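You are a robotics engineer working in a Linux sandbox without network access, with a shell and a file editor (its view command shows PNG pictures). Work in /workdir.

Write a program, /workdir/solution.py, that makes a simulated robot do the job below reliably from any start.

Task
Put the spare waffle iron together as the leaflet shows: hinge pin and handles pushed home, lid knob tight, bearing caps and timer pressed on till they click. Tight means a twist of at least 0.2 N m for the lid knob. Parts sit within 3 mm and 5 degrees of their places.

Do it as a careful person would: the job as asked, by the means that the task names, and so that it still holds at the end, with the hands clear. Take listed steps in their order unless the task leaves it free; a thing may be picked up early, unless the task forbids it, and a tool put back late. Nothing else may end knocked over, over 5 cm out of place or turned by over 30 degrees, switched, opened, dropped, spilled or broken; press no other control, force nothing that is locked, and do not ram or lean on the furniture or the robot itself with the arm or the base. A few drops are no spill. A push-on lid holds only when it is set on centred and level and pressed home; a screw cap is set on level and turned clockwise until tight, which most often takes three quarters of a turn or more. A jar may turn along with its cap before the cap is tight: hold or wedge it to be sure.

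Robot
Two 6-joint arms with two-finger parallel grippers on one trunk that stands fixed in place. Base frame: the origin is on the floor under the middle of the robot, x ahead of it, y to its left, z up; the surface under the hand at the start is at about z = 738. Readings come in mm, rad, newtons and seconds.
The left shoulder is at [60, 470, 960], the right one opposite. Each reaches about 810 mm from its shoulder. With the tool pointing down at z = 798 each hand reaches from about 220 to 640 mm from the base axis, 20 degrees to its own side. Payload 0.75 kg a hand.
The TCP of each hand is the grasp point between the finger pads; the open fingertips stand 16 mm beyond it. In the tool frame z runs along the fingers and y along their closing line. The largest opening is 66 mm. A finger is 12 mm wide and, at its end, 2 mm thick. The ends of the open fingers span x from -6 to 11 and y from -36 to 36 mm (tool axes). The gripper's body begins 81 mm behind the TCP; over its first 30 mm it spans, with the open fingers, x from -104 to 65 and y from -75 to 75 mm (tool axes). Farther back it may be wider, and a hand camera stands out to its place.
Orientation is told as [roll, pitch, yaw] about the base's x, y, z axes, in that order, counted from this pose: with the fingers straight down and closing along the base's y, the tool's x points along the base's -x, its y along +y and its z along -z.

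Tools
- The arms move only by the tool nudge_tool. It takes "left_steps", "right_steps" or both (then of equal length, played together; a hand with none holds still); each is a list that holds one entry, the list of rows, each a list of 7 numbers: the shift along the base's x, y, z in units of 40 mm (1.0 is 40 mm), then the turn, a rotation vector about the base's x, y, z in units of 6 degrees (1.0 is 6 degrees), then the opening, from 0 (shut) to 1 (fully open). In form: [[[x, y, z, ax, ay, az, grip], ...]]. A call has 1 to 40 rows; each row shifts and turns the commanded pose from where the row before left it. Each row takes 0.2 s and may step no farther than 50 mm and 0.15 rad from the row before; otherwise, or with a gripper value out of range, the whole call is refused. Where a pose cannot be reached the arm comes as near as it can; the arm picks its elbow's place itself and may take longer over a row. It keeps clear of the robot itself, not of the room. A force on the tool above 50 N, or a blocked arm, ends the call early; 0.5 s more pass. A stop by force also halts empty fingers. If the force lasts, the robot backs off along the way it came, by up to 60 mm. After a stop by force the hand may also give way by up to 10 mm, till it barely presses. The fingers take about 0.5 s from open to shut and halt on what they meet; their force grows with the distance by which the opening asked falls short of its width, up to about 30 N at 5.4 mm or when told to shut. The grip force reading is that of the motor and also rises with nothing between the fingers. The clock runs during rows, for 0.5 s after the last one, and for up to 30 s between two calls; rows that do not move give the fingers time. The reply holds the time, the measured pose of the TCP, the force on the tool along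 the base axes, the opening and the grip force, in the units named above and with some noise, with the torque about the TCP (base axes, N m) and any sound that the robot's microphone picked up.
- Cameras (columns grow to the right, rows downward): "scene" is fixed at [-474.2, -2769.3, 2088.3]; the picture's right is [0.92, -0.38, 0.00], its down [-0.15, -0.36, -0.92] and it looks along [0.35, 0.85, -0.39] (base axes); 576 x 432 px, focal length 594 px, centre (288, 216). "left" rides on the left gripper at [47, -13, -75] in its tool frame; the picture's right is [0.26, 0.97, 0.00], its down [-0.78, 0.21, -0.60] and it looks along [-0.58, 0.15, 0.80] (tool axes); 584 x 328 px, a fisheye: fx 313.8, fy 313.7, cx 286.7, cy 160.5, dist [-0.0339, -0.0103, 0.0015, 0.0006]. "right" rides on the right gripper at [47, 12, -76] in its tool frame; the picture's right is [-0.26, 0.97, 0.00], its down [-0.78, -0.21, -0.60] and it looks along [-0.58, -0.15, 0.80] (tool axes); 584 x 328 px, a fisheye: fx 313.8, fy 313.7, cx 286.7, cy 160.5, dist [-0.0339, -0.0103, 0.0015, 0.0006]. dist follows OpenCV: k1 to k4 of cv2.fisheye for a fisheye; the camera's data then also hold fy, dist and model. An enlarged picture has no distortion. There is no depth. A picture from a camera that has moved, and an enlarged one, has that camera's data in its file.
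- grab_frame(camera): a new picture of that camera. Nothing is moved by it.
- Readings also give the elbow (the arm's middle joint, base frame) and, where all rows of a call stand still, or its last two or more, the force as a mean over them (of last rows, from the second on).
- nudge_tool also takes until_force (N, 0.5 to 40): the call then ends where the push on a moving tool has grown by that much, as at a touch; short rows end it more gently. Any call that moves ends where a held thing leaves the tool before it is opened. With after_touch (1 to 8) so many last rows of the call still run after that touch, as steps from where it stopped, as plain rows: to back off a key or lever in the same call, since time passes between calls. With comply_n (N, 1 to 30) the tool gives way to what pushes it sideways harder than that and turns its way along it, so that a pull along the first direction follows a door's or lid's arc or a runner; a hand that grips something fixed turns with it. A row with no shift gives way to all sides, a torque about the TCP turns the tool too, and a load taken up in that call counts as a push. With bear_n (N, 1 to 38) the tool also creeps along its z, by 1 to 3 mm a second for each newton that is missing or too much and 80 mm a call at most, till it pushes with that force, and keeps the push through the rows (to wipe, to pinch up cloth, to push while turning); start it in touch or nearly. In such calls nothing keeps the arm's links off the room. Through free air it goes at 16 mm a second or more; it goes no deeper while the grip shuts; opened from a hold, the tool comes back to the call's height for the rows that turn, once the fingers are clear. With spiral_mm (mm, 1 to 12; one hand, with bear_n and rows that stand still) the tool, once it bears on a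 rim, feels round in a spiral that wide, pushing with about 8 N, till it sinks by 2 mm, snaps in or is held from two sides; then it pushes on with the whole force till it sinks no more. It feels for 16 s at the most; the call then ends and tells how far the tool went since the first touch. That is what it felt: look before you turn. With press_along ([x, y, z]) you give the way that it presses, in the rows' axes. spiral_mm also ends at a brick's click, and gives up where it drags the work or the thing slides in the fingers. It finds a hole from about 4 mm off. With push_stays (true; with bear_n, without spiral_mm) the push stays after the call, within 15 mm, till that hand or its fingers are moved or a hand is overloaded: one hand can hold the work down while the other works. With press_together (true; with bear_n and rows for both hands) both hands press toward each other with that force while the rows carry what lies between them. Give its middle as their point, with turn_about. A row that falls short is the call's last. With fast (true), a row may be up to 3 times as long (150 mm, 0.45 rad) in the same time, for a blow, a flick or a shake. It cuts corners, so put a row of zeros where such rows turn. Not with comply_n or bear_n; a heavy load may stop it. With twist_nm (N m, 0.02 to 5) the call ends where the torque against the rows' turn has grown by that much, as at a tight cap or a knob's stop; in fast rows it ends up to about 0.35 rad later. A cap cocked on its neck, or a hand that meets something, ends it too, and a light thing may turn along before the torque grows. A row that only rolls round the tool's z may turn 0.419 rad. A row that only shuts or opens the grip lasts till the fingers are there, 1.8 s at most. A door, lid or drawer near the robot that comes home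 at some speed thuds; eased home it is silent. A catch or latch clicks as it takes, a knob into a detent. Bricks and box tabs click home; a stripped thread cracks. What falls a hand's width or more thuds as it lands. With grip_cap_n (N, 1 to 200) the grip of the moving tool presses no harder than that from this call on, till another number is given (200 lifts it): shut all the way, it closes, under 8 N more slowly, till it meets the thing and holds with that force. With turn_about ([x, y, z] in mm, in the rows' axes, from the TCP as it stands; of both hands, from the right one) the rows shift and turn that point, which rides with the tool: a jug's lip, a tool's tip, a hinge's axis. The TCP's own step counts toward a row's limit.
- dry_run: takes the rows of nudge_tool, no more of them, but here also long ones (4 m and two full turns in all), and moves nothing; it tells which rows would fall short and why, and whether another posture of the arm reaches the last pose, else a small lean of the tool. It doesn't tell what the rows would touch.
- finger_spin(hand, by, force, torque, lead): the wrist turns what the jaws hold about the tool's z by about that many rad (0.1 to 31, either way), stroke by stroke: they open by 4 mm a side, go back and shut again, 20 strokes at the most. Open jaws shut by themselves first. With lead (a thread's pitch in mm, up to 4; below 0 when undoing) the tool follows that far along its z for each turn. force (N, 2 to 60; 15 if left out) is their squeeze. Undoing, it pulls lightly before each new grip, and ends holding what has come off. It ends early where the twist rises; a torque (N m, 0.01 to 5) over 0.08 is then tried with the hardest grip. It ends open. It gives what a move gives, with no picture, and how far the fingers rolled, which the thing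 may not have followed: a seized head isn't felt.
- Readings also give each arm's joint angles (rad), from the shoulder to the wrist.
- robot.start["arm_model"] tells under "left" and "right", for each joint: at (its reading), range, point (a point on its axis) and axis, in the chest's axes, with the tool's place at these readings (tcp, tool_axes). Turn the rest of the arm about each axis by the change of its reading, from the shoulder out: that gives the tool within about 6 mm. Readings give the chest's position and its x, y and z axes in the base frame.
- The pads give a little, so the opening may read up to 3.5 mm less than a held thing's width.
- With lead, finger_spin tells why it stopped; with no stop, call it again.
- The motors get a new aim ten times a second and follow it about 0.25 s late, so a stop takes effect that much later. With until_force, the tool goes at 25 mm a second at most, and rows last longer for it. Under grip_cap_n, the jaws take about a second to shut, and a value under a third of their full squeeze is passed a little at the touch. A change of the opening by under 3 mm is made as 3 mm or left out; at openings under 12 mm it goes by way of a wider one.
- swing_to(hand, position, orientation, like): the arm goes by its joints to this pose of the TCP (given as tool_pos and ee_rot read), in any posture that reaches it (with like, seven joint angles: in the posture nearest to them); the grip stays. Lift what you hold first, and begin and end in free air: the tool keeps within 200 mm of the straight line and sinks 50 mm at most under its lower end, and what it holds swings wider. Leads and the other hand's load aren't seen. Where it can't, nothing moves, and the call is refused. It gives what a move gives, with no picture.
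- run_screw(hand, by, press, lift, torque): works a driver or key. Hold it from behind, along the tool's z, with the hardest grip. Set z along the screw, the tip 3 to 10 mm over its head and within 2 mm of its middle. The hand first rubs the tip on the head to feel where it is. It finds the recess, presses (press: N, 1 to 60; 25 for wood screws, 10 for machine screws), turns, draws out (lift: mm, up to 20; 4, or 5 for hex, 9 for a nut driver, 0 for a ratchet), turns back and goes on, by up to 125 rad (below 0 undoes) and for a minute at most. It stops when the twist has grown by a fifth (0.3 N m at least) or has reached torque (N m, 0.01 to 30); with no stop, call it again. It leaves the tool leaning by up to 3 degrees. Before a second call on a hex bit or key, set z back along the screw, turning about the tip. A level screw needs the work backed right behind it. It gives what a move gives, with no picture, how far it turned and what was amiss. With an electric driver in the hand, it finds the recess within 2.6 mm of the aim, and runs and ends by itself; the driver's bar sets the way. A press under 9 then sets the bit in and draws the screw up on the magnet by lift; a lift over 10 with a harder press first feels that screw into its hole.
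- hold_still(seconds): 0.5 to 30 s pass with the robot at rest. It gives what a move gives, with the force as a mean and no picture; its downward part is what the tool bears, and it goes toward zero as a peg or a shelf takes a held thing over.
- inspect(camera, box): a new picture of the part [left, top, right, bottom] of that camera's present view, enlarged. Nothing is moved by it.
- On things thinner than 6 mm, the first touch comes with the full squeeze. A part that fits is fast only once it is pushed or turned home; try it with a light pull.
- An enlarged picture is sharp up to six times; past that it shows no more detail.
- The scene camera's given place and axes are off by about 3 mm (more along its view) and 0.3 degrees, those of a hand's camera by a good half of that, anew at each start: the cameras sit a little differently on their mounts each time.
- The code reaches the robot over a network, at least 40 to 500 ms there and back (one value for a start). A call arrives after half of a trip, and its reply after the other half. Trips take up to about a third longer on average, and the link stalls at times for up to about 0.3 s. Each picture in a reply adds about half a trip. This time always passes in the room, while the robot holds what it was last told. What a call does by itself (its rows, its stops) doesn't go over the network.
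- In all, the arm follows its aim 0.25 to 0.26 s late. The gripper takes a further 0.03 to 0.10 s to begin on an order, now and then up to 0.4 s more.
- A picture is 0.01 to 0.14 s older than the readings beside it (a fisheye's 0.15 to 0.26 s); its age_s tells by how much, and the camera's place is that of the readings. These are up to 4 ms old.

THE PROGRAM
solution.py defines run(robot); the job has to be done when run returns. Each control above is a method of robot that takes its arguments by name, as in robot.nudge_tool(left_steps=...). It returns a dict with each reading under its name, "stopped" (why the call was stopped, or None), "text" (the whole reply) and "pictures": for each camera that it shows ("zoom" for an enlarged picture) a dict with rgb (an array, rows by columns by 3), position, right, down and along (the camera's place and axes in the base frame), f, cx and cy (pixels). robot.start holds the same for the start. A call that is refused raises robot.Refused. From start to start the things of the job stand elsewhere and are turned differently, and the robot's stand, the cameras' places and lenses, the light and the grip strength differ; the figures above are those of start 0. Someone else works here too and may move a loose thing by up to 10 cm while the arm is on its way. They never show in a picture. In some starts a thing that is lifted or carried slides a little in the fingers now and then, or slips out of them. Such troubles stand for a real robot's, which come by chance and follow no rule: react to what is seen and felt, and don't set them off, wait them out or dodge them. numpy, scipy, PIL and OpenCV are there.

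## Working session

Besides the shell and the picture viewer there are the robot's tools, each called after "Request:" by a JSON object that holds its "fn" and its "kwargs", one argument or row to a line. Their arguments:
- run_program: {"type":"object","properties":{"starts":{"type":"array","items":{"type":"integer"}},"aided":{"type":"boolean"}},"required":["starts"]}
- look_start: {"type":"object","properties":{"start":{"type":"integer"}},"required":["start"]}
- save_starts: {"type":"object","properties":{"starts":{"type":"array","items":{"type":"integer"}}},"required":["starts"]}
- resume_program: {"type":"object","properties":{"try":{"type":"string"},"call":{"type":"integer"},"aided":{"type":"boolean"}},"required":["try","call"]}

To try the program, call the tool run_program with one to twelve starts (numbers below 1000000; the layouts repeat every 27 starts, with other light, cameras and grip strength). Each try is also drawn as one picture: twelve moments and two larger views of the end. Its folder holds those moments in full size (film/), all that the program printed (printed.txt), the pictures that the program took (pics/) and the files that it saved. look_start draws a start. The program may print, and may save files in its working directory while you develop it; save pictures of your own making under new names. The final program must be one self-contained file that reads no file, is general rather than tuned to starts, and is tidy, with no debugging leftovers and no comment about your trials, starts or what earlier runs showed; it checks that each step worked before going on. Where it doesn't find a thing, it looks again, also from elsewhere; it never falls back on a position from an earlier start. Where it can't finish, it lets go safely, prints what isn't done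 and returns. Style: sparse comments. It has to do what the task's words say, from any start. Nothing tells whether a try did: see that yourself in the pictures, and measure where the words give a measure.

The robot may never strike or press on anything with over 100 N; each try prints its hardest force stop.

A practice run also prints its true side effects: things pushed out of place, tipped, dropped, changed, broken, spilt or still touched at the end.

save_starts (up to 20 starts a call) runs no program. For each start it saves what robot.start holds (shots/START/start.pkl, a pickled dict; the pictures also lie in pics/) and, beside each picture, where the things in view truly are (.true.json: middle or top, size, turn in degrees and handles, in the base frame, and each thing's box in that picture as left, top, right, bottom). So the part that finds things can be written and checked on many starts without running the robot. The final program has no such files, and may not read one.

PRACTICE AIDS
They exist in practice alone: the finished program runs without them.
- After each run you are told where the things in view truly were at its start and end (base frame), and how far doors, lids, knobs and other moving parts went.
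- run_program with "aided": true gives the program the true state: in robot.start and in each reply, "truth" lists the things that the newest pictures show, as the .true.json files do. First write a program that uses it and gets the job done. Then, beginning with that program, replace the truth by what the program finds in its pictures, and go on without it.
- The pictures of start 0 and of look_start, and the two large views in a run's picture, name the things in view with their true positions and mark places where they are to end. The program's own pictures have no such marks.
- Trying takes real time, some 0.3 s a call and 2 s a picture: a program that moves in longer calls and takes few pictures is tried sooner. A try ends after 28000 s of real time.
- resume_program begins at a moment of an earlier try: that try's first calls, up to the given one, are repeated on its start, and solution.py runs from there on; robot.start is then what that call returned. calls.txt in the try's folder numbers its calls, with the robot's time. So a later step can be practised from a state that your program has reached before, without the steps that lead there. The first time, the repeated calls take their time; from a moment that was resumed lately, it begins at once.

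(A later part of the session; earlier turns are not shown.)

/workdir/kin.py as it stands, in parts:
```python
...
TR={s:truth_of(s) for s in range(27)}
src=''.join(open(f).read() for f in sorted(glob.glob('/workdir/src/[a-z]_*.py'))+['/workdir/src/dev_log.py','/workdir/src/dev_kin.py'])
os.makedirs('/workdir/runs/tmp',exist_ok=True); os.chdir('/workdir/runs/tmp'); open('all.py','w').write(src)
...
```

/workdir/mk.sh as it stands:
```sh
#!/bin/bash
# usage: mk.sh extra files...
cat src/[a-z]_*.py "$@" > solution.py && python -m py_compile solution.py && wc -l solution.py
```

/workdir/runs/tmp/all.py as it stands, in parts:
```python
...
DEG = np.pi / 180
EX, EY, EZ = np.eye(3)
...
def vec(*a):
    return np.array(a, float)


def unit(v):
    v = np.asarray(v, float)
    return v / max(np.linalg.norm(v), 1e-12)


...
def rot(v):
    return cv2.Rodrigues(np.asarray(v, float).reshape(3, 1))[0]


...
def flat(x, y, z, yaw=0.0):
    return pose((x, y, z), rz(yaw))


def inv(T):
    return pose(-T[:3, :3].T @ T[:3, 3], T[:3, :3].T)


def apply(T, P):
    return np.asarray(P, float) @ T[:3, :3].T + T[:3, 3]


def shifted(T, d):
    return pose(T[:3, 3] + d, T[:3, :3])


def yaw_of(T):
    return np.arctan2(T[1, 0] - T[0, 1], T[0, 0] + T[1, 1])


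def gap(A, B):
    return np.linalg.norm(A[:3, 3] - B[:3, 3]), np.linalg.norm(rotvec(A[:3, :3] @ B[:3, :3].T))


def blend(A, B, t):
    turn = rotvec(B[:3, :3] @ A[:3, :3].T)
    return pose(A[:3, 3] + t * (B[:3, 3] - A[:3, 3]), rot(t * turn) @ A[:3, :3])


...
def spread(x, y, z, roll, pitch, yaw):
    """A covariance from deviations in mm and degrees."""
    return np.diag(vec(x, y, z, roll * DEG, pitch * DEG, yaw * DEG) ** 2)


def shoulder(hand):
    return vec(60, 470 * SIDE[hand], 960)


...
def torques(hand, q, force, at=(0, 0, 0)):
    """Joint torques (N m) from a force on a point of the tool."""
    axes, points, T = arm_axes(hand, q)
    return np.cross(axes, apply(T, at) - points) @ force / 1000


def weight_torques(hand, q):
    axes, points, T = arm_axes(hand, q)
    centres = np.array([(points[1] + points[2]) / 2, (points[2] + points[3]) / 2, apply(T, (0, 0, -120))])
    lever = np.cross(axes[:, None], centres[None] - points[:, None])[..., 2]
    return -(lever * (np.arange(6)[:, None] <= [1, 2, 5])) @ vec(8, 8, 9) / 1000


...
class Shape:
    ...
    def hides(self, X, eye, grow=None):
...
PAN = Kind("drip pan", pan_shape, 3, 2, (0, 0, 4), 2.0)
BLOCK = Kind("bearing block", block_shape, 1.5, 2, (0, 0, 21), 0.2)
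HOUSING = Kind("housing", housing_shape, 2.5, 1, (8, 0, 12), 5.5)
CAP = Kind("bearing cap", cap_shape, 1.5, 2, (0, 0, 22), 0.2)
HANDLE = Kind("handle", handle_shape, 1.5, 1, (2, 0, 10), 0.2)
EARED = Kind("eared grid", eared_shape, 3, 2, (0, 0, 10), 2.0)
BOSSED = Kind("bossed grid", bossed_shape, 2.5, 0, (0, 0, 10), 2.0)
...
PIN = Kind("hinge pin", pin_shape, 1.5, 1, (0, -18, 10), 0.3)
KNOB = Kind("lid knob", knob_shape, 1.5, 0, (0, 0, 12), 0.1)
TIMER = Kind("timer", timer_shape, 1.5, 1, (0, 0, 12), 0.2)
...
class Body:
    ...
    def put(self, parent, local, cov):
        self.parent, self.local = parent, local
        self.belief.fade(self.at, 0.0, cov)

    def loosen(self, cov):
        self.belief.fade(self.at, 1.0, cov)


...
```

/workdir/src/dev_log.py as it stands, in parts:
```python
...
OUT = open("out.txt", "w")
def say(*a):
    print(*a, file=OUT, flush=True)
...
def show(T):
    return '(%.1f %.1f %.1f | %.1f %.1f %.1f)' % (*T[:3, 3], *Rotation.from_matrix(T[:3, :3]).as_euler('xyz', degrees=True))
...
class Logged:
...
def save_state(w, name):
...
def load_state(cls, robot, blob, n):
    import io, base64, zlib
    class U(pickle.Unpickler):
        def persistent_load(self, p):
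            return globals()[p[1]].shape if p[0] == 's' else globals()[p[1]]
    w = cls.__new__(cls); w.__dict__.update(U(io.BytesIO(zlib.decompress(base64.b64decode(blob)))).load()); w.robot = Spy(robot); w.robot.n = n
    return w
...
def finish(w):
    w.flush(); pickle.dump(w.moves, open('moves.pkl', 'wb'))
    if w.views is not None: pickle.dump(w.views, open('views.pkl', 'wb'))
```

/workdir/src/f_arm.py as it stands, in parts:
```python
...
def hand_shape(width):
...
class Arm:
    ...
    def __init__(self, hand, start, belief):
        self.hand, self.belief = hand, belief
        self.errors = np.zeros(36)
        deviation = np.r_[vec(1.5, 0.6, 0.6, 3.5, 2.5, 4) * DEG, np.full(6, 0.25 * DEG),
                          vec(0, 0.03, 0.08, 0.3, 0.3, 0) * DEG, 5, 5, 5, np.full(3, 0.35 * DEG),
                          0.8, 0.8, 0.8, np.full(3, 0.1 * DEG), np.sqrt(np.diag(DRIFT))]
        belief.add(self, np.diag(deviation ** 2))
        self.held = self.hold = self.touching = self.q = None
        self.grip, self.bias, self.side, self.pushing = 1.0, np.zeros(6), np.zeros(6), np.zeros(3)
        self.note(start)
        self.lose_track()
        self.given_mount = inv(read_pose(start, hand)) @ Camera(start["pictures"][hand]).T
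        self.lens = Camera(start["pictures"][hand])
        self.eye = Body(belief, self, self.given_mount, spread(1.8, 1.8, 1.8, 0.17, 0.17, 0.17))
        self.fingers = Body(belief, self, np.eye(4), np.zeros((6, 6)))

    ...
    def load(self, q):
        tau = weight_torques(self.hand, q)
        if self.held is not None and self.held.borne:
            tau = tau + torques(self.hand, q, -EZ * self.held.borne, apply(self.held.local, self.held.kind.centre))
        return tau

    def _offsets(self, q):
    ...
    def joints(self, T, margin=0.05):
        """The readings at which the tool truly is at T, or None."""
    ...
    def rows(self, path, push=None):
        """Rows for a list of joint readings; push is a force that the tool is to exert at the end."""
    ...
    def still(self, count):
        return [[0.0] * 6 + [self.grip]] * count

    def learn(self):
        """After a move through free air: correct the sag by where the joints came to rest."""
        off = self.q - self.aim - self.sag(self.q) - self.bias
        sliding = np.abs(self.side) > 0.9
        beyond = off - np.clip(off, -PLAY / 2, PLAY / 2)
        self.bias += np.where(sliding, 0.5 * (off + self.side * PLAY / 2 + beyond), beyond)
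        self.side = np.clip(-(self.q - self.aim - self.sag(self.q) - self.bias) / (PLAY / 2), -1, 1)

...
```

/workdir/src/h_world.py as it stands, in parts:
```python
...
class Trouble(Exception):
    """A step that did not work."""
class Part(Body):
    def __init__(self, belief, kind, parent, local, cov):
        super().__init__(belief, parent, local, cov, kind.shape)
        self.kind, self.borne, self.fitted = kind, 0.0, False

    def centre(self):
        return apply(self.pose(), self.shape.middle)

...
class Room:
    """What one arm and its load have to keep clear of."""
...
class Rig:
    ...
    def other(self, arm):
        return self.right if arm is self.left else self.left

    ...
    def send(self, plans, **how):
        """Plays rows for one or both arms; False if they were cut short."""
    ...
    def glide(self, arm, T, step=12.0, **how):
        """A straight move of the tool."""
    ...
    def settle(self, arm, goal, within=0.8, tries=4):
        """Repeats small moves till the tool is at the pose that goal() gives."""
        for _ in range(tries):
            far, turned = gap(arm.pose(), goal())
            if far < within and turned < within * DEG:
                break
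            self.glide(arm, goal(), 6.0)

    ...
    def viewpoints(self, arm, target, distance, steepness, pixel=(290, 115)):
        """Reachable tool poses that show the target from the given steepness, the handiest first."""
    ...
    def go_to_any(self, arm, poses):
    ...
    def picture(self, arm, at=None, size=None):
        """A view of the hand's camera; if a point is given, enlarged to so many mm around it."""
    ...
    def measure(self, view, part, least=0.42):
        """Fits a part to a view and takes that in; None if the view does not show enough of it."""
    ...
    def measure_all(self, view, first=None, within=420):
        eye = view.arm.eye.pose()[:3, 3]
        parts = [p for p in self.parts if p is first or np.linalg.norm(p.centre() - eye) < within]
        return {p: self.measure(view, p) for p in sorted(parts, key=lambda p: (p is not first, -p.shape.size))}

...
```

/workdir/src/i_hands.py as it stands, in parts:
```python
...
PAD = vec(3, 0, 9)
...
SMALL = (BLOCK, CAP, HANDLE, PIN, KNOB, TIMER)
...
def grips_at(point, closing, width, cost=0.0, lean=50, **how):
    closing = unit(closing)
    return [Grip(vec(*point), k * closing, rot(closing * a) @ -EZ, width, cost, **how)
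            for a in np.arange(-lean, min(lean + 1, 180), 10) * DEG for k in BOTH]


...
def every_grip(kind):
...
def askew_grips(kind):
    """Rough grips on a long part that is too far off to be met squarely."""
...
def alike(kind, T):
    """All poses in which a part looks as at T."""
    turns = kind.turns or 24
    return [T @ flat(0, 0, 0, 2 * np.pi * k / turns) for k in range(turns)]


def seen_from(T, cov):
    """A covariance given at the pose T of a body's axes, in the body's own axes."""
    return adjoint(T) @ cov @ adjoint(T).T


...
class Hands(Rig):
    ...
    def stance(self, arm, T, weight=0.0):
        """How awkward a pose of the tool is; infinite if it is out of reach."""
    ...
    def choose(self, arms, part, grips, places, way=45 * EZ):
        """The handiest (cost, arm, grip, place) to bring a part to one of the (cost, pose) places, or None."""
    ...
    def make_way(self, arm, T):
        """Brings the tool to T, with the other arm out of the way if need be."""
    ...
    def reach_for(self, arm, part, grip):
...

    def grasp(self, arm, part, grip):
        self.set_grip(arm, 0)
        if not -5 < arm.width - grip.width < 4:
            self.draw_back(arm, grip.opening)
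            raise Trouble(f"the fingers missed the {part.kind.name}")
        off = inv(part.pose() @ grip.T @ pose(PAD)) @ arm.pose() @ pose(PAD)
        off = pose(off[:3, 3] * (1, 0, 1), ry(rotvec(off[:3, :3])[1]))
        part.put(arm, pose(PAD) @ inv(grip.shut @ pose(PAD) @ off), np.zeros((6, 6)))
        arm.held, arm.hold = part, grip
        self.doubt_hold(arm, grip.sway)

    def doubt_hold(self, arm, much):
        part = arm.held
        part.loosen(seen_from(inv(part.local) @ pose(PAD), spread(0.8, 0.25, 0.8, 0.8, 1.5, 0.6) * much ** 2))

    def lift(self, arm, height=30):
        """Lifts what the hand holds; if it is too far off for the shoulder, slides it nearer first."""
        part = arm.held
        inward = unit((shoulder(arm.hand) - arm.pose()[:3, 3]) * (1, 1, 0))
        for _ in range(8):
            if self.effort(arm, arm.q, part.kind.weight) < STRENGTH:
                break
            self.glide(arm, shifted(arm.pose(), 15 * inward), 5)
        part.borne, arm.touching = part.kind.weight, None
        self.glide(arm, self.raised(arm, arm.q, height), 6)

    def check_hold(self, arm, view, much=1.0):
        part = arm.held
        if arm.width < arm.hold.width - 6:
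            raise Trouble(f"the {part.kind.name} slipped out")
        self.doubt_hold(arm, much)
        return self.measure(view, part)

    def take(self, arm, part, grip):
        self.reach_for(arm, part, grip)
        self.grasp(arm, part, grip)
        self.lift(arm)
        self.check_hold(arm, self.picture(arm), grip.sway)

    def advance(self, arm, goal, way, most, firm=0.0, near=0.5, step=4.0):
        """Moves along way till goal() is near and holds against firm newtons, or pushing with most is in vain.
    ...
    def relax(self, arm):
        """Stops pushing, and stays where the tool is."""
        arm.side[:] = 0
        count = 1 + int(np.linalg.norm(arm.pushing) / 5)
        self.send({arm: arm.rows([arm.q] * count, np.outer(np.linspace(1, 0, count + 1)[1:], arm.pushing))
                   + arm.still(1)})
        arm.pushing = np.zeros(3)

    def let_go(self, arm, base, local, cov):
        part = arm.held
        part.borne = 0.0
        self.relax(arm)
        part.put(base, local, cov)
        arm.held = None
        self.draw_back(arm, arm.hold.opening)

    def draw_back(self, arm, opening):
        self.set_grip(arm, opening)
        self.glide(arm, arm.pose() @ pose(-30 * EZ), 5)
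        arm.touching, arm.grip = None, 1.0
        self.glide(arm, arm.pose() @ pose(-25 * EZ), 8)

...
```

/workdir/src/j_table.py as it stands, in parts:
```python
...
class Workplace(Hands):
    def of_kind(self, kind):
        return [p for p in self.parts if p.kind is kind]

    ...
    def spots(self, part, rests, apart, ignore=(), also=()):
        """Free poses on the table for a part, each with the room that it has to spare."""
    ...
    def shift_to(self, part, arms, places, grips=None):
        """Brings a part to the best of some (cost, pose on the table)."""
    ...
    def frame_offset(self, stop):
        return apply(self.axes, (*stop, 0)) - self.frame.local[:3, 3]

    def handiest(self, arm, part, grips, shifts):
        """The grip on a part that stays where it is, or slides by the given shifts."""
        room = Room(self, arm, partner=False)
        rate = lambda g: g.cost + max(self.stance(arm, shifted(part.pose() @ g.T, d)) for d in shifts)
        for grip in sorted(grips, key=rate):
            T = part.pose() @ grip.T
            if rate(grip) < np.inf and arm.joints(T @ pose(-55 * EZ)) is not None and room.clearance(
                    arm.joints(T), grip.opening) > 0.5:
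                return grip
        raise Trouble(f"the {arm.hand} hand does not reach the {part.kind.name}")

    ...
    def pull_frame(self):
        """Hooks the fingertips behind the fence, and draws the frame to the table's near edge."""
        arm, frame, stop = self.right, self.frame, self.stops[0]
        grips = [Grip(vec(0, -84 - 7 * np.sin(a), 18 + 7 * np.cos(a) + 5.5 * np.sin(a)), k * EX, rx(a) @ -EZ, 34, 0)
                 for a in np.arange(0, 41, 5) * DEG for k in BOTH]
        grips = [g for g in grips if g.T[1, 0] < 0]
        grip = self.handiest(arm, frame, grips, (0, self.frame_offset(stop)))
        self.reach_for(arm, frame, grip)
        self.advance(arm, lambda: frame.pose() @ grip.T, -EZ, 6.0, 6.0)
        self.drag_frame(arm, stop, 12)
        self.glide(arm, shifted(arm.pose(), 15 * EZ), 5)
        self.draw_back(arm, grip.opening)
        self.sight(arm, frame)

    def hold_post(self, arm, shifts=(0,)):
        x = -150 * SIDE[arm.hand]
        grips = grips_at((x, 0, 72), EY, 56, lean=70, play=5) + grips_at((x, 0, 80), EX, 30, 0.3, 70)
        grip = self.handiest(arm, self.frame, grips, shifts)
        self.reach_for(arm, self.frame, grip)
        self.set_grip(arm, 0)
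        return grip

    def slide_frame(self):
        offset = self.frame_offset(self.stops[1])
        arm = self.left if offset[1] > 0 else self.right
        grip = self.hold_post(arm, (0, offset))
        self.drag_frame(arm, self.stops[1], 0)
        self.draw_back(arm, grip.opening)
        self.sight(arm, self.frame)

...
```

View /workdir/tmp/a.png

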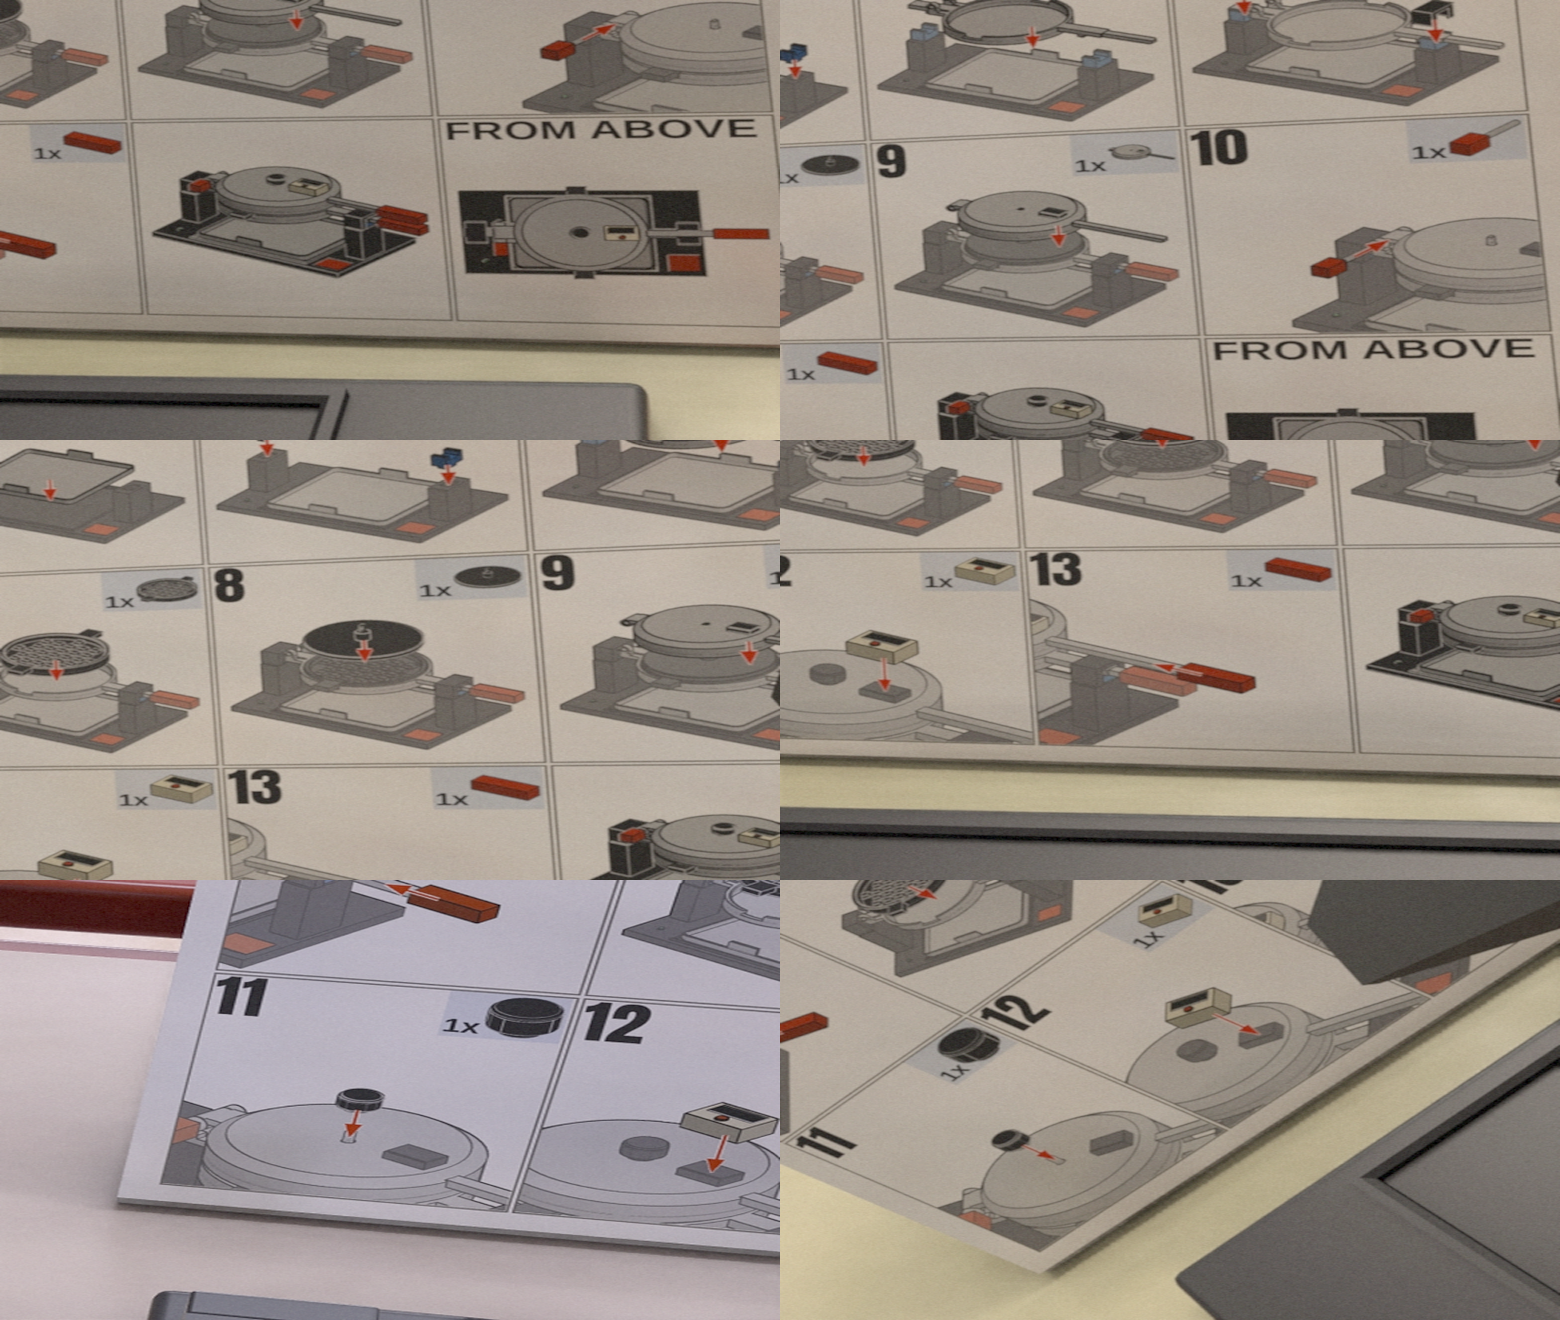

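```bash
cd /workdir && python - <<'E'
import re
def sub(f,a,b,n=1):
    s=open(f).read(); assert a in s,(f,a); open(f,'w').write(s.replace(a,b) if n==0 else s.replace(a,b,n))
sub('src/f_arm.py','''        tau = weight_torques(self.hand, q)
        if self.held is not None and self.held.borne:
            tau = tau + torques(self.hand, q, -EZ * self.held.borne, apply(self.held.local, self.held.kind.centre))
        return tau
''','''        return weight_torques(self.hand, q) + torques(self.hand, q, -EZ * self.borne, self.borne_at)
''')
sub('src/f_arm.py','''        self.held = self.hold = self.touching = self.q = None
''','''        self.held = self.hold = self.touching = self.q = None
        self.borne, self.borne_at = 0.0, np.zeros(3)
''')
sub('src/h_world.py','self.kind, self.borne, self.fitted = kind, 0.0, False','self.kind, self.fitted = kind, False')
sub('src/i_hands.py','part.borne, arm.touching = part.kind.weight, None','arm.borne, arm.borne_at, arm.touching = part.kind.weight, apply(part.local, part.kind.centre), None')
sub('src/i_hands.py','''        part.borne = 0.0
''','''        arm.borne = 0.0
''')
E
cat > src/k_job.py <<'E'


# ---------------------------------------------------------------- putting it together

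class Seat:
    """Where a part belongs on its base, which way and how deep it goes in, and the push that this may take."""

    def __init__(self, base, local, depth, push, way=-EZ, mouth=(0, 0, 0), short=0.0):
        self.base, self.local, self.depth, self.push, self.short = base, local, depth, push, short
        self.local_way, self.mouth = way, vec(*mouth)

    def way(self):
        return self.base.pose()[:3, :3] @ self.local_way

    def pose(self, out=0.0):
        return shifted(self.base.pose() @ self.local, -out * self.way())

    def spot(self):
        return apply(self.pose(self.depth), self.mouth)


class Job(Workplace):
    def plan(self, part, seat, arms, grips):
        places = [(0, T) for T in alike(part.kind, seat.pose(seat.short))]
        return self.choose(arms, part, grips, places, -(seat.depth + 25) * seat.way())

    def relay(self, part, seat, arms, grips):
        """Lays a part down where a hand can take it straight to its seat."""
        yaw, was = yaw_of(inv(self.axes) @ seat.pose()), part.local
        rests = [flat(0, 0, 0, yaw + a * DEG) for a in ((0, -25, 25, -50, 50) if part.kind.turns else (0,))]
        rate = lambda T: abs(np.linalg.norm((T[:3, 3] - shoulder(arms[0].hand))[:2]) - 450) / 100 + np.linalg.norm(
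            T[:3, 3] - was[:3, 3]) / 400
        places = sorted(((rate(T) - min(spare, 20) / 40, T) for spare, T in self.spots(part, rests, 25)),
                        key=lambda p: p[0])
        good = []
        for cost, T in places[:600:15]:
            part.local = T
            plan = self.plan(part, seat, arms, grips)
            part.local = was
            if plan is not None:
                good += [(cost + plan[0], B) for B in alike(part.kind, T)[::1 if part.kind.turns else 4]]
        self.shift_to(part, self.arms, good, every_grip(part.kind) + askew_grips(part.kind))

    def fetch(self, part, seat, arms, grips=None):
        grips = grips or every_grip(part.kind)
        plan = self.plan(part, seat, arms, grips)
        if plan is None or plan[0] > 2.5:
            self.relay(part, seat, arms, grips)
            plan = self.plan(part, seat, arms, grips)
        if plan is None:
            raise Trouble(f"no way to bring the {part.kind.name} to its seat")
        _, arm, grip, place = plan
        seat.local = inv(seat.base.pose()) @ shifted(place, seat.short * seat.way())
        self.take(arm, part, grip)
        return arm

    def watch(self, arm, spot):
        """Brings the free hand to where its camera shows the spot at which the other one works."""
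        eye = self.other(arm)
        around_spot = spot + 14 * np.vstack([np.eye(3), -np.eye(3)])
        screens = [(hand_shape(arm.width), inv(arm.pose()))] + [
            (p.shape, inv(p.pose())) for p in self.parts if p is not arm.held]
        for distances in ((230, 290), (360, 440), (540,)):
            rated = []
            for far in distances:
                for k, T in enumerate(self.viewpoints(eye, spot, far, (32, 22, 45))[:40:2]):
                    at = (T @ eye.eye.local)[:3, 3]
                    hidden = np.any([s.hides(apply(B, around_spot + 12 * unit(at - spot)), apply(B, at))
                                     for s, B in screens], axis=0)
                    rated.append((hidden.mean() + 0.02 * k + far / 600, T))
            if self.go_to_any(eye, [T for _, T in sorted(rated, key=lambda r: r[0])]):
                return True
        return False

    def study(self, arm, seat, eyes, sway=0.5):
        """Measures the held part against its base."""
        part = arm.held
        if arm.width < arm.hold.width - 6:
            raise Trouble(f"the {part.kind.name} slipped out")
        self.doubt_hold(arm, sway * arm.hold.sway)
        for eye in eyes:
            if eye is arm and part.kind not in SMALL:
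                view = self.picture(eye)
            else:
                view = self.picture(eye, (seat.spot() + part.centre()) / 2, 2.2 * part.shape.size + 80)
            for p in [part] + [p for p in self.parts if p.fitted][::-1]:
                self.measure(view, p)

    def line_up(self, arm, seat):
        at = lambda out: seat.pose(seat.depth + out) @ inv(arm.held.local)
        self.make_way(arm, at(28))
        eyes = [arm, self.other(arm)] if self.watch(arm, seat.spot()) else [arm]
        self.study(arm, seat, eyes, 1.0)
        self.glide(arm, at(9), 5)
        self.settle(arm, lambda: at(7), 1.0, 3)
        self.study(arm, seat, eyes)
        self.glide(arm, at(4), 3)
        return eyes

    def insert(self, arm, seat, eyes):
        part = arm.held
        goal = lambda: seat.pose(seat.short) @ inv(part.local)
        arm.touching = seat.base
        left = self.advance(arm, goal, seat.way(), seat.push, seat.push, step=3.0)
        self.study(arm, seat, eyes, 2.0)
        return left

    def install(self, part, seat, arms, grips=None):
        arm = self.fetch(part, seat, arms, grips)
        eyes = self.line_up(arm, seat)
        self.insert(arm, seat, eyes)
        self.let_go(arm, seat.base, seat.local, spread(2, 2, 2, 2, 2, 2))
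        part.fitted = True
        for eye in eyes:
            self.measure_all(self.picture(eye, part.centre(), 2.2 * part.shape.size + 80), part, 200)
        self.report(part, seat)

    def report(self, part, seat):
        pass

    def nearest_loose(self, kind, point):
        return min((p for p in self.of_kind(kind) if not p.fitted), key=lambda p: np.linalg.norm(p.centre() - point))

    def fit_pan(self):
        self.install(self.of_kind(PAN)[0], Seat(self.frame, flat(0, 0, 17), 5, 2), [self.right])

    def fit_block(self, x):
        seat = Seat(self.frame, flat(x, 0, 92), 12, 8)
        self.install(self.nearest_loose(BLOCK, seat.spot()), seat, self.arms[::-1])

    def carry_together(self, goal, step):
        """Moves the housing, which both hands hold, straight to a pose."""
        part, right = self.housing, self.right
        now = part.pose()
        far, turned = gap(now, goal)
        n = int(max(far, 300 * turned) / step) + 1
        paths = {arm: [arm.joints(blend(now, goal, (k + 1) / n) @ inv(now) @ arm.pose(), 0.0) for k in range(n)]
                 for arm in self.arms}
        if any(q is None for path in paths.values() for q in path):
            raise Trouble("the hands do not reach with the housing")
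        pivot, tang = (apply(inv(now) @ arm.pose(), PAD) for arm in self.arms)
        free = self.send({arm: arm.rows(path) + arm.still(2) for arm, path in paths.items()})
        for arm in self.arms:
            if free and arm.touching is None:
                arm.learn()
        turn = np.cross(unit(tang - pivot), unit(apply(inv(part.pose()) @ right.pose(), PAD) - pivot))
        part.local = part.local @ pose(pivot) @ pose(R=rot(turn)) @ pose(-pivot)
        return free

    def study_housing(self, seat, much=1.0):
        part = self.housing
        if any(arm.width < arm.hold.width - 6 for arm in self.arms):
            raise Trouble("the housing slipped out")
        part.loosen(seen_from(pose((-116, 0, 40)), spread(0.8, 0.5, 0.8, 1.0, 0.3, 0.3) * much ** 2))
        for arm in self.arms:
            self.measure_all(self.picture(arm), part, 330)

    def fit_housing(self):
        part, seat = self.housing, Seat(self.frame, flat(0, 0, 104.6), 12, 3)
        over = lambda: seat.pose(52)
        poses = [shifted(part.pose(), 156 * EZ), over(), seat.pose()]
        for arm, grips, share in ((self.left, grips_at((-116, 0, 40), EY, 52, play=7), 0.65),
                                  (self.right, grips_at((232, 0, 22), EY, 14.6, play=10), 0.35)):
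            arm.hold = self.handiest(arm, part, grips, poses)
            self.reach_for(arm, part, arm.hold)
        for arm in self.arms:
            arm.grip = 0.0
        self.send({arm: arm.still(5) for arm in self.arms})
        part.put(self.left, inv(self.left.pose()) @ part.pose(), spread(1, 1, 0.5, 1, 0.3, 0.5))
        for arm, share in zip(self.arms, (0.65, 0.35)):
            arm.held, arm.borne, arm.borne_at, arm.touching = part, share * HOUSING.weight, PAD, None
        self.carry_together(shifted(part.pose(), 25 * EZ), 5)
        self.study_housing(seat, 2)
        self.carry_together(poses[0], 10)
        self.carry_together(over(), 12)
        for out in (24, 17, 15):
            self.study_housing(seat)
            self.report(part, seat)
            self.carry_together(seat.pose(out), 4)
        for arm in self.arms:
            arm.touching = self.frame
        for out in (12, 9, 6, 3, 0, -2):
            self.report(part, seat)
            self.carry_together(seat.pose(out), 2)
        self.study_housing(seat)
        self.report(part, seat)
        for arm in self.arms:
            arm.borne, arm.held = 0.0, None
            self.relax(arm)
            arm.grip = arm.hold.opening / 66
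        self.send({arm: arm.still(4) for arm in self.arms})
        part.put(self.frame, seat.local, spread(2, 2, 2, 2, 1, 1))
        part.fitted = True
        for arm in self.arms:
            self.draw_back(arm, arm.hold.opening)
        for arm in self.arms:
            self.measure_all(self.picture(arm), part, 330)
        self.report(part, seat)

    def fit_cap(self, x):
        seat = Seat(self.frame, flat(x, 0, 104), 28, 30)
        self.install(self.nearest_loose(CAP, seat.spot()), seat, self.arms[::-1])

    def fit_handle(self, base, z):
        seat = Seat(base, flat(217, 0, z), 70, 25, -EX, (-37, 0, 10))
        grips = [g for g in every_grip(HANDLE) if g.T[0, 0] > 0]
        self.install(self.nearest_loose(HANDLE, seat.spot()), seat, [self.right], grips)

    def fit_eared(self):
        self.install(self.of_kind(EARED)[0], Seat(self.housing, flat(0, 0, 4), 22, 1, short=5), self.arms)

    def fit_bossed(self):
        self.install(self.of_kind(BOSSED)[0], Seat(self.housing, flat(0, 0, 23.7), 6, 2), self.arms)

    def fit_lid(self):
        self.install(self.lid, Seat(self.housing, flat(0, 0, 26), 22, 3, mouth=(-116, 0, 5)), [self.right])

    def fit_pin(self):
        seat = Seat(self.housing, flat(-116, -11, 30), 60, 25, EY, (0, 45, 10))
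        grips = [g for g in every_grip(PIN) if g.T[1, 0] < 0]
        self.install(self.of_kind(PIN)[0], seat, [self.right], grips)

    def fit_knob(self):
        grips = [g for g in every_grip(KNOB) if g.T[2, 2] < -0.999]
        self.install(self.of_kind(KNOB)[0], Seat(self.lid, flat(0, 0, 45), 10, 3), [self.right], grips)

    def fit_timer(self):
        self.install(self.of_kind(TIMER)[0], Seat(self.lid, flat(57.75, 0, 36), 10, 30), [self.right])

    def steps(self):
        return [(self.fit_pan,), (self.fit_block, -150), (self.fit_block, 150), (self.fit_housing,),
                (self.fit_cap, -150), (self.fit_cap, 150), (self.fit_handle, self.housing, 11), (self.fit_eared,),
                (self.fit_bossed,), (self.fit_lid,), (self.fit_pin,), (self.fit_knob,), (self.fit_timer,),
                (self.fit_handle, self.lid, 12)]

    def assemble(self):
        self.frame.fitted = True
        for step, *how in self.steps():
            step(*how)
E
python - <<'E'
def sub(f,a,b,n=1):
    s=open(f).read(); assert a in s,(f,a); open(f,'w').write(s.replace(a,b) if n==0 else s.replace(a,b,n))
sub('/workdir/src/j_table.py','''    def handiest(self, arm, part, grips, shifts):
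        """The grip on a part that stays where it is, or slides by the given shifts."""
        room = Room(self, arm, partner=False)
        rate = lambda g: g.cost + max(self.stance(arm, shifted(part.pose() @ g.T, d)) for d in shifts)
''','''    def handiest(self, arm, part, grips, poses=()):
        """The best grip on a part that is to pass through the given poses."""
        room = Room(self, arm, partner=False)
        rate = lambda g: g.cost + max(self.stance(arm, T @ g.T) for T in (part.pose(), *poses))
''')
sub('/workdir/src/j_table.py','(0, self.frame_offset(stop)))','[shifted(frame.pose(), self.frame_offset(stop))])')
sub('/workdir/src/j_table.py','def hold_post(self, arm, shifts=(0,)):','def hold_post(self, arm, poses=()):')
sub('/workdir/src/j_table.py','grips, shifts)\n        self.reach_for(arm, self.frame','grips, poses)\n        self.reach_for(arm, self.frame')
sub('/workdir/src/j_table.py','self.hold_post(arm, (0, offset))','self.hold_post(arm, [shifted(self.frame.pose(), offset)])')
sub('/workdir/src/dev_kin.py','''    def grasp(self''','''    def study_housing(self, *a): pass
    def grasp(self''')
E
python kin.py "[24,0,1,2]" a; grep -v "^  *File\|^Trace" runs/tmp/out.txt | cut -c1-150 | sed -n 1,75p
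```

```text
24 15 ok calls 613 pics 180 cpu 35 [ 400.51 -130.  ]
0 15 no free way for the right hand calls 359 pics 101 cpu 30 [ 361.7 -137.1]
1 15 the right hand does not reach calls 222 pics 63 cpu 16 [ 405.12 -136.11]
2 15 ok calls 616 pics 178 cpu 37 [ 353.58 -130.  ]
START 24
  take housing left r 414 tilt 0 slant 0
     put r 338 tilt 0 effort 7.6
  take handle right r 432 tilt 0 slant 0
     put r 444 tilt 0 effort 7.6
  take hinge pin right r 315 tilt 0 slant 0
     put r 488 tilt 0 effort 8.4
  take bearing block right r 510 tilt 0 slant 0
     put r 387 tilt 0 effort 6.6
  take lid knob right r 477 tilt 0 slant 0
     put r 522 tilt 0 effort 8.9
  take bearing cap right r 437 tilt 0 slant 0
     put r 573 tilt 0 effort 9.8
  take bearing block right r 523 tilt 0 slant 0
     put r 448 tilt 0 effort 7.6
  take bearing cap right r 580 tilt 10 slant 0
     put r 591 tilt 10 effort 9.7
  take drip pan right r 589 tilt 10 slant 0
     put r 420 tilt 10 effort 8.2
  take bearing block right r 448 tilt 10 slant 0
     put r 588 tilt 10 effort 9.6
  take bearing block right r 387 tilt 0 slant 0
     put r 405 tilt 0 effort 6.5
  take bearing cap right r 589 tilt 20 slant 0
     put r 587 tilt 20 effort 9.2
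  take bearing cap right r 573 tilt 0 slant 0
     put r 405 tilt 0 effort 6.5
  take handle right r 536 tilt 0 slant 0
     put r 383 tilt 0 effort 6.1
  take eared grid left r 639 tilt 30 slant 0
     put r 630 tilt 30 effort 10.9
  take bossed grid left r 552 tilt 40 slant 0
     put r 687 tilt 40 effort 11.2
  take lid right r 402 tilt 0 slant 0
     put r 454 tilt 0 effort 9.7
  take hinge pin right r 488 tilt 0 slant 0
     put r 538 tilt 0 effort 9.1
  take lid knob right r 522 tilt 0 slant 0
     put r 484 tilt 0 effort 7.9
  take timer right r 645 tilt 20 slant 0
     put r 447 tilt 20 effort 6.3
  take handle right r 444 tilt 0 slant 0
     put r 383 tilt 0 effort 6.0
START 0
  take housing left r 272 tilt 0 slant 0
     put r 397 tilt 0 effort 9.0
  take hinge pin right r 324 tilt 0 slant 0
     put r 402 tilt 0 effort 7.0
  take bearing block right r 442 tilt 0 slant 0
     put r 442 tilt 0 effort 7.6
  take timer right r 458 tilt 0 slant 0
     put r 439 tilt 0 effort 7.6
  take bearing block right r 412 tilt 0 slant 0
     put r 490 tilt 0 effort 8.4
  take lid knob right r 440 tilt 0 slant 0
     put r 391 tilt 0 effort 6.7
  take handle right r 511 tilt 0 slant 0
     put r 322 tilt 0 effort 5.6
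  take bearing cap right r 479 tilt 0 slant 0
     put r 492 tilt 0 effort 8.5
  take bearing cap right r 568 tilt 0 slant 0
     put r 528 tilt 0 effort 9.1
  take drip pan right r 631 tilt 20 slant 0
     put r 522 tilt 20 effort 10.5
  take bearing block right r 490 tilt 0 slant 0
     put r 563 tilt 0 effort 9.6
  take bearing block right r 442 tilt 0 slant 0
     put r 368 tilt 0 effort 5.9
  take bearing cap right r 491 tilt 10 slant 0
     put r 562 tilt 10 effort 9.1
  take bearing cap right r 528 tilt 0 slant 0
     put r 368 tilt 0 effort 5.8
  take handle right r 311 tilt 40 slant 0
TROUBLE no free way for the right hand
    self.travel(arm, T)
```

```bash
cd /workdir && cat >> src/dev_log.py <<'E'
def _report(self, part, seat):
    tr = ''
    ts = [t for k, T, t in self.robot.truth if k is part.kind]
    if ts:
        t = min(ts, key=lambda t: np.linalg.norm(np.array(t['centre']) - part.centre()))
        tr = 'truth %s z%s yaw %s' % (t['centre'], t['foot_top_z'], t['yaw'])
    say('   REPORT c%d' % self.robot.n, part.kind.name, 'vs seat', show(inv(seat.pose()) @ part.pose()), tr)
Logged.report = _report
def run_steps(w, first, last):
    w.frame.fitted = True
    for k, (step, *how) in enumerate(w.steps()):
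        if first <= k <= last:
            say('#### step', k, step.__name__, 'c%d t%.0f cpu%.0f' % (w.robot.n, w.reply['time'], time.process_time()))
            step(*how); save_state(w, 's%d' % (k + 1))
E
cat > res.py <<'E'
"""res.py RUN STATE 'code' -> builds solution.py that resumes there"""
import sys,glob,base64,zlib,subprocess,re
f=glob.glob(f'runs/{sys.argv[1]}/state_{sys.argv[2]}_*.pkl')[0]; n=int(f[:-4].split('_')[-1])
code=sys.argv[3]
if code.endswith('.py'): code=open(code).read()
blob=base64.b64encode(zlib.compress(open(f,'rb').read())).decode()
body='\n'.join('        '+l for l in code.split('\n'))
open('tmp/exp.py','w').write(f'''
class Dev(Logged, Job): pass
BLOB = "{blob}"
def run(robot):
    import traceback
    w = load_state(Dev, robot, BLOB, {n}); w.views = []; w.moves = []; w.reply = robot.start
    patch(w)
    try:
{body}
    except Exception:
        traceback.print_exc(file=OUT)
    finish(w)
''')
subprocess.run('./mk.sh src/dev_log.py tmp/exp.py',shell=True); print('resume',sys.argv[1],'call',n)
E
cat >> src/dev_log.py <<'E'
def patch(w):
    for arm in w.arms:
        if not hasattr(arm, 'borne'): arm.borne, arm.borne_at = 0.0, np.zeros(3)
E
python res.py 016_start24 frame 'run_steps(w, 0, 3)'; tail -3 runs/016_start24/calls.txt | cut -c1-200
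```

```text
2253 solution.py
resume 016_start24 call 258
256 496.8 s nudge_tool
257 498.7 s nudge_tool
258 498.9 s grab_frame
```

Request:
{"fn": "resume_program", "kwargs": {
  "try": "016_start24",
  "call": 258,
  "aided": true
}}

```text
start 24: the program ran to its end; ended at 776 s after 158 calls; force stops 0; side effects: none; picture: runs/017_start24/film.png
truly, at the start (base frame, mm): waffle iron frame middle [633.0, -211.0, 801.0], turned -84.0 degrees; drip pan middle [691.0, -685.0, 765.0], turned -79.0 degrees; bearing block middle [437.0, -111.0, 769.0], turned -101.0 degrees; bearing block middle [483.0, -187.0, 769.0], turned -83.0 degrees; iron housing middle [367.0, 201.0, 774.0], turned -83.0 degrees; eared waffle grid middle [614.0, 105.0, 762.0], turned -84.0 degrees; bossed waffle grid middle [598.0, 346.0, 778.0], turned -77.0 degrees; iron lid middle [440.0, -622.0, 772.0], turned -85.0 degrees; hinge pin middle [359.0, -319.0, 759.0], turned -109.0 degrees; iron handle middle [478.0, -350.0, 759.0], turned -101.0 degrees; iron handle middle [589.0, -448.0, 759.0], turned -9.0 degrees; bearing cap middle [454.0, -45.0, 767.0], turned -74.0 degrees; bearing cap middle [315.0, -118.0, 767.0], turned -178.0 degrees; lid knob middle [429.0, -172.0, 760.0], turned 180.0 degrees; clip-on timer middle [705.0, -468.0, 759.0], turned -68.0 degrees
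truly, at the end (base frame, mm): waffle iron frame middle [404.0, -124.0, 801.0], turned -84.0 degrees; drip pan middle [404.0, -123.0, 783.0], turned 96.0 degrees; bearing block middle [388.0, 26.0, 861.0], turned -84.0 degrees; bearing block middle [420.0, -273.0, 861.0], turned -84.0 degrees; iron housing middle [409.0, -164.0, 880.0], turned -84.0 degrees; eared waffle grid middle [614.0, 105.0, 762.0], turned -84.0 degrees; bossed waffle grid middle [598.0, 346.0, 778.0], turned -77.0 degrees; iron lid middle [440.0, -622.0, 772.0], turned -85.0 degrees; hinge pin middle [522.0, -673.0, 759.0], turned -23.0 degrees; iron handle middle [395.0, -717.0, 759.0], turned 97.0 degrees; iron handle middle [589.0, -448.0, 759.0], turned -9.0 degrees; bearing cap middle [417.0, 125.0, 767.0], turned 66.0 degrees; bearing cap middle [638.0, -522.0, 767.0], turned -173.0 degrees; lid knob middle [512.0, -764.0, 760.0], turned 97.0 degrees; clip-on timer middle [705.0, -468.0, 759.0], turned -68.0 degrees
```

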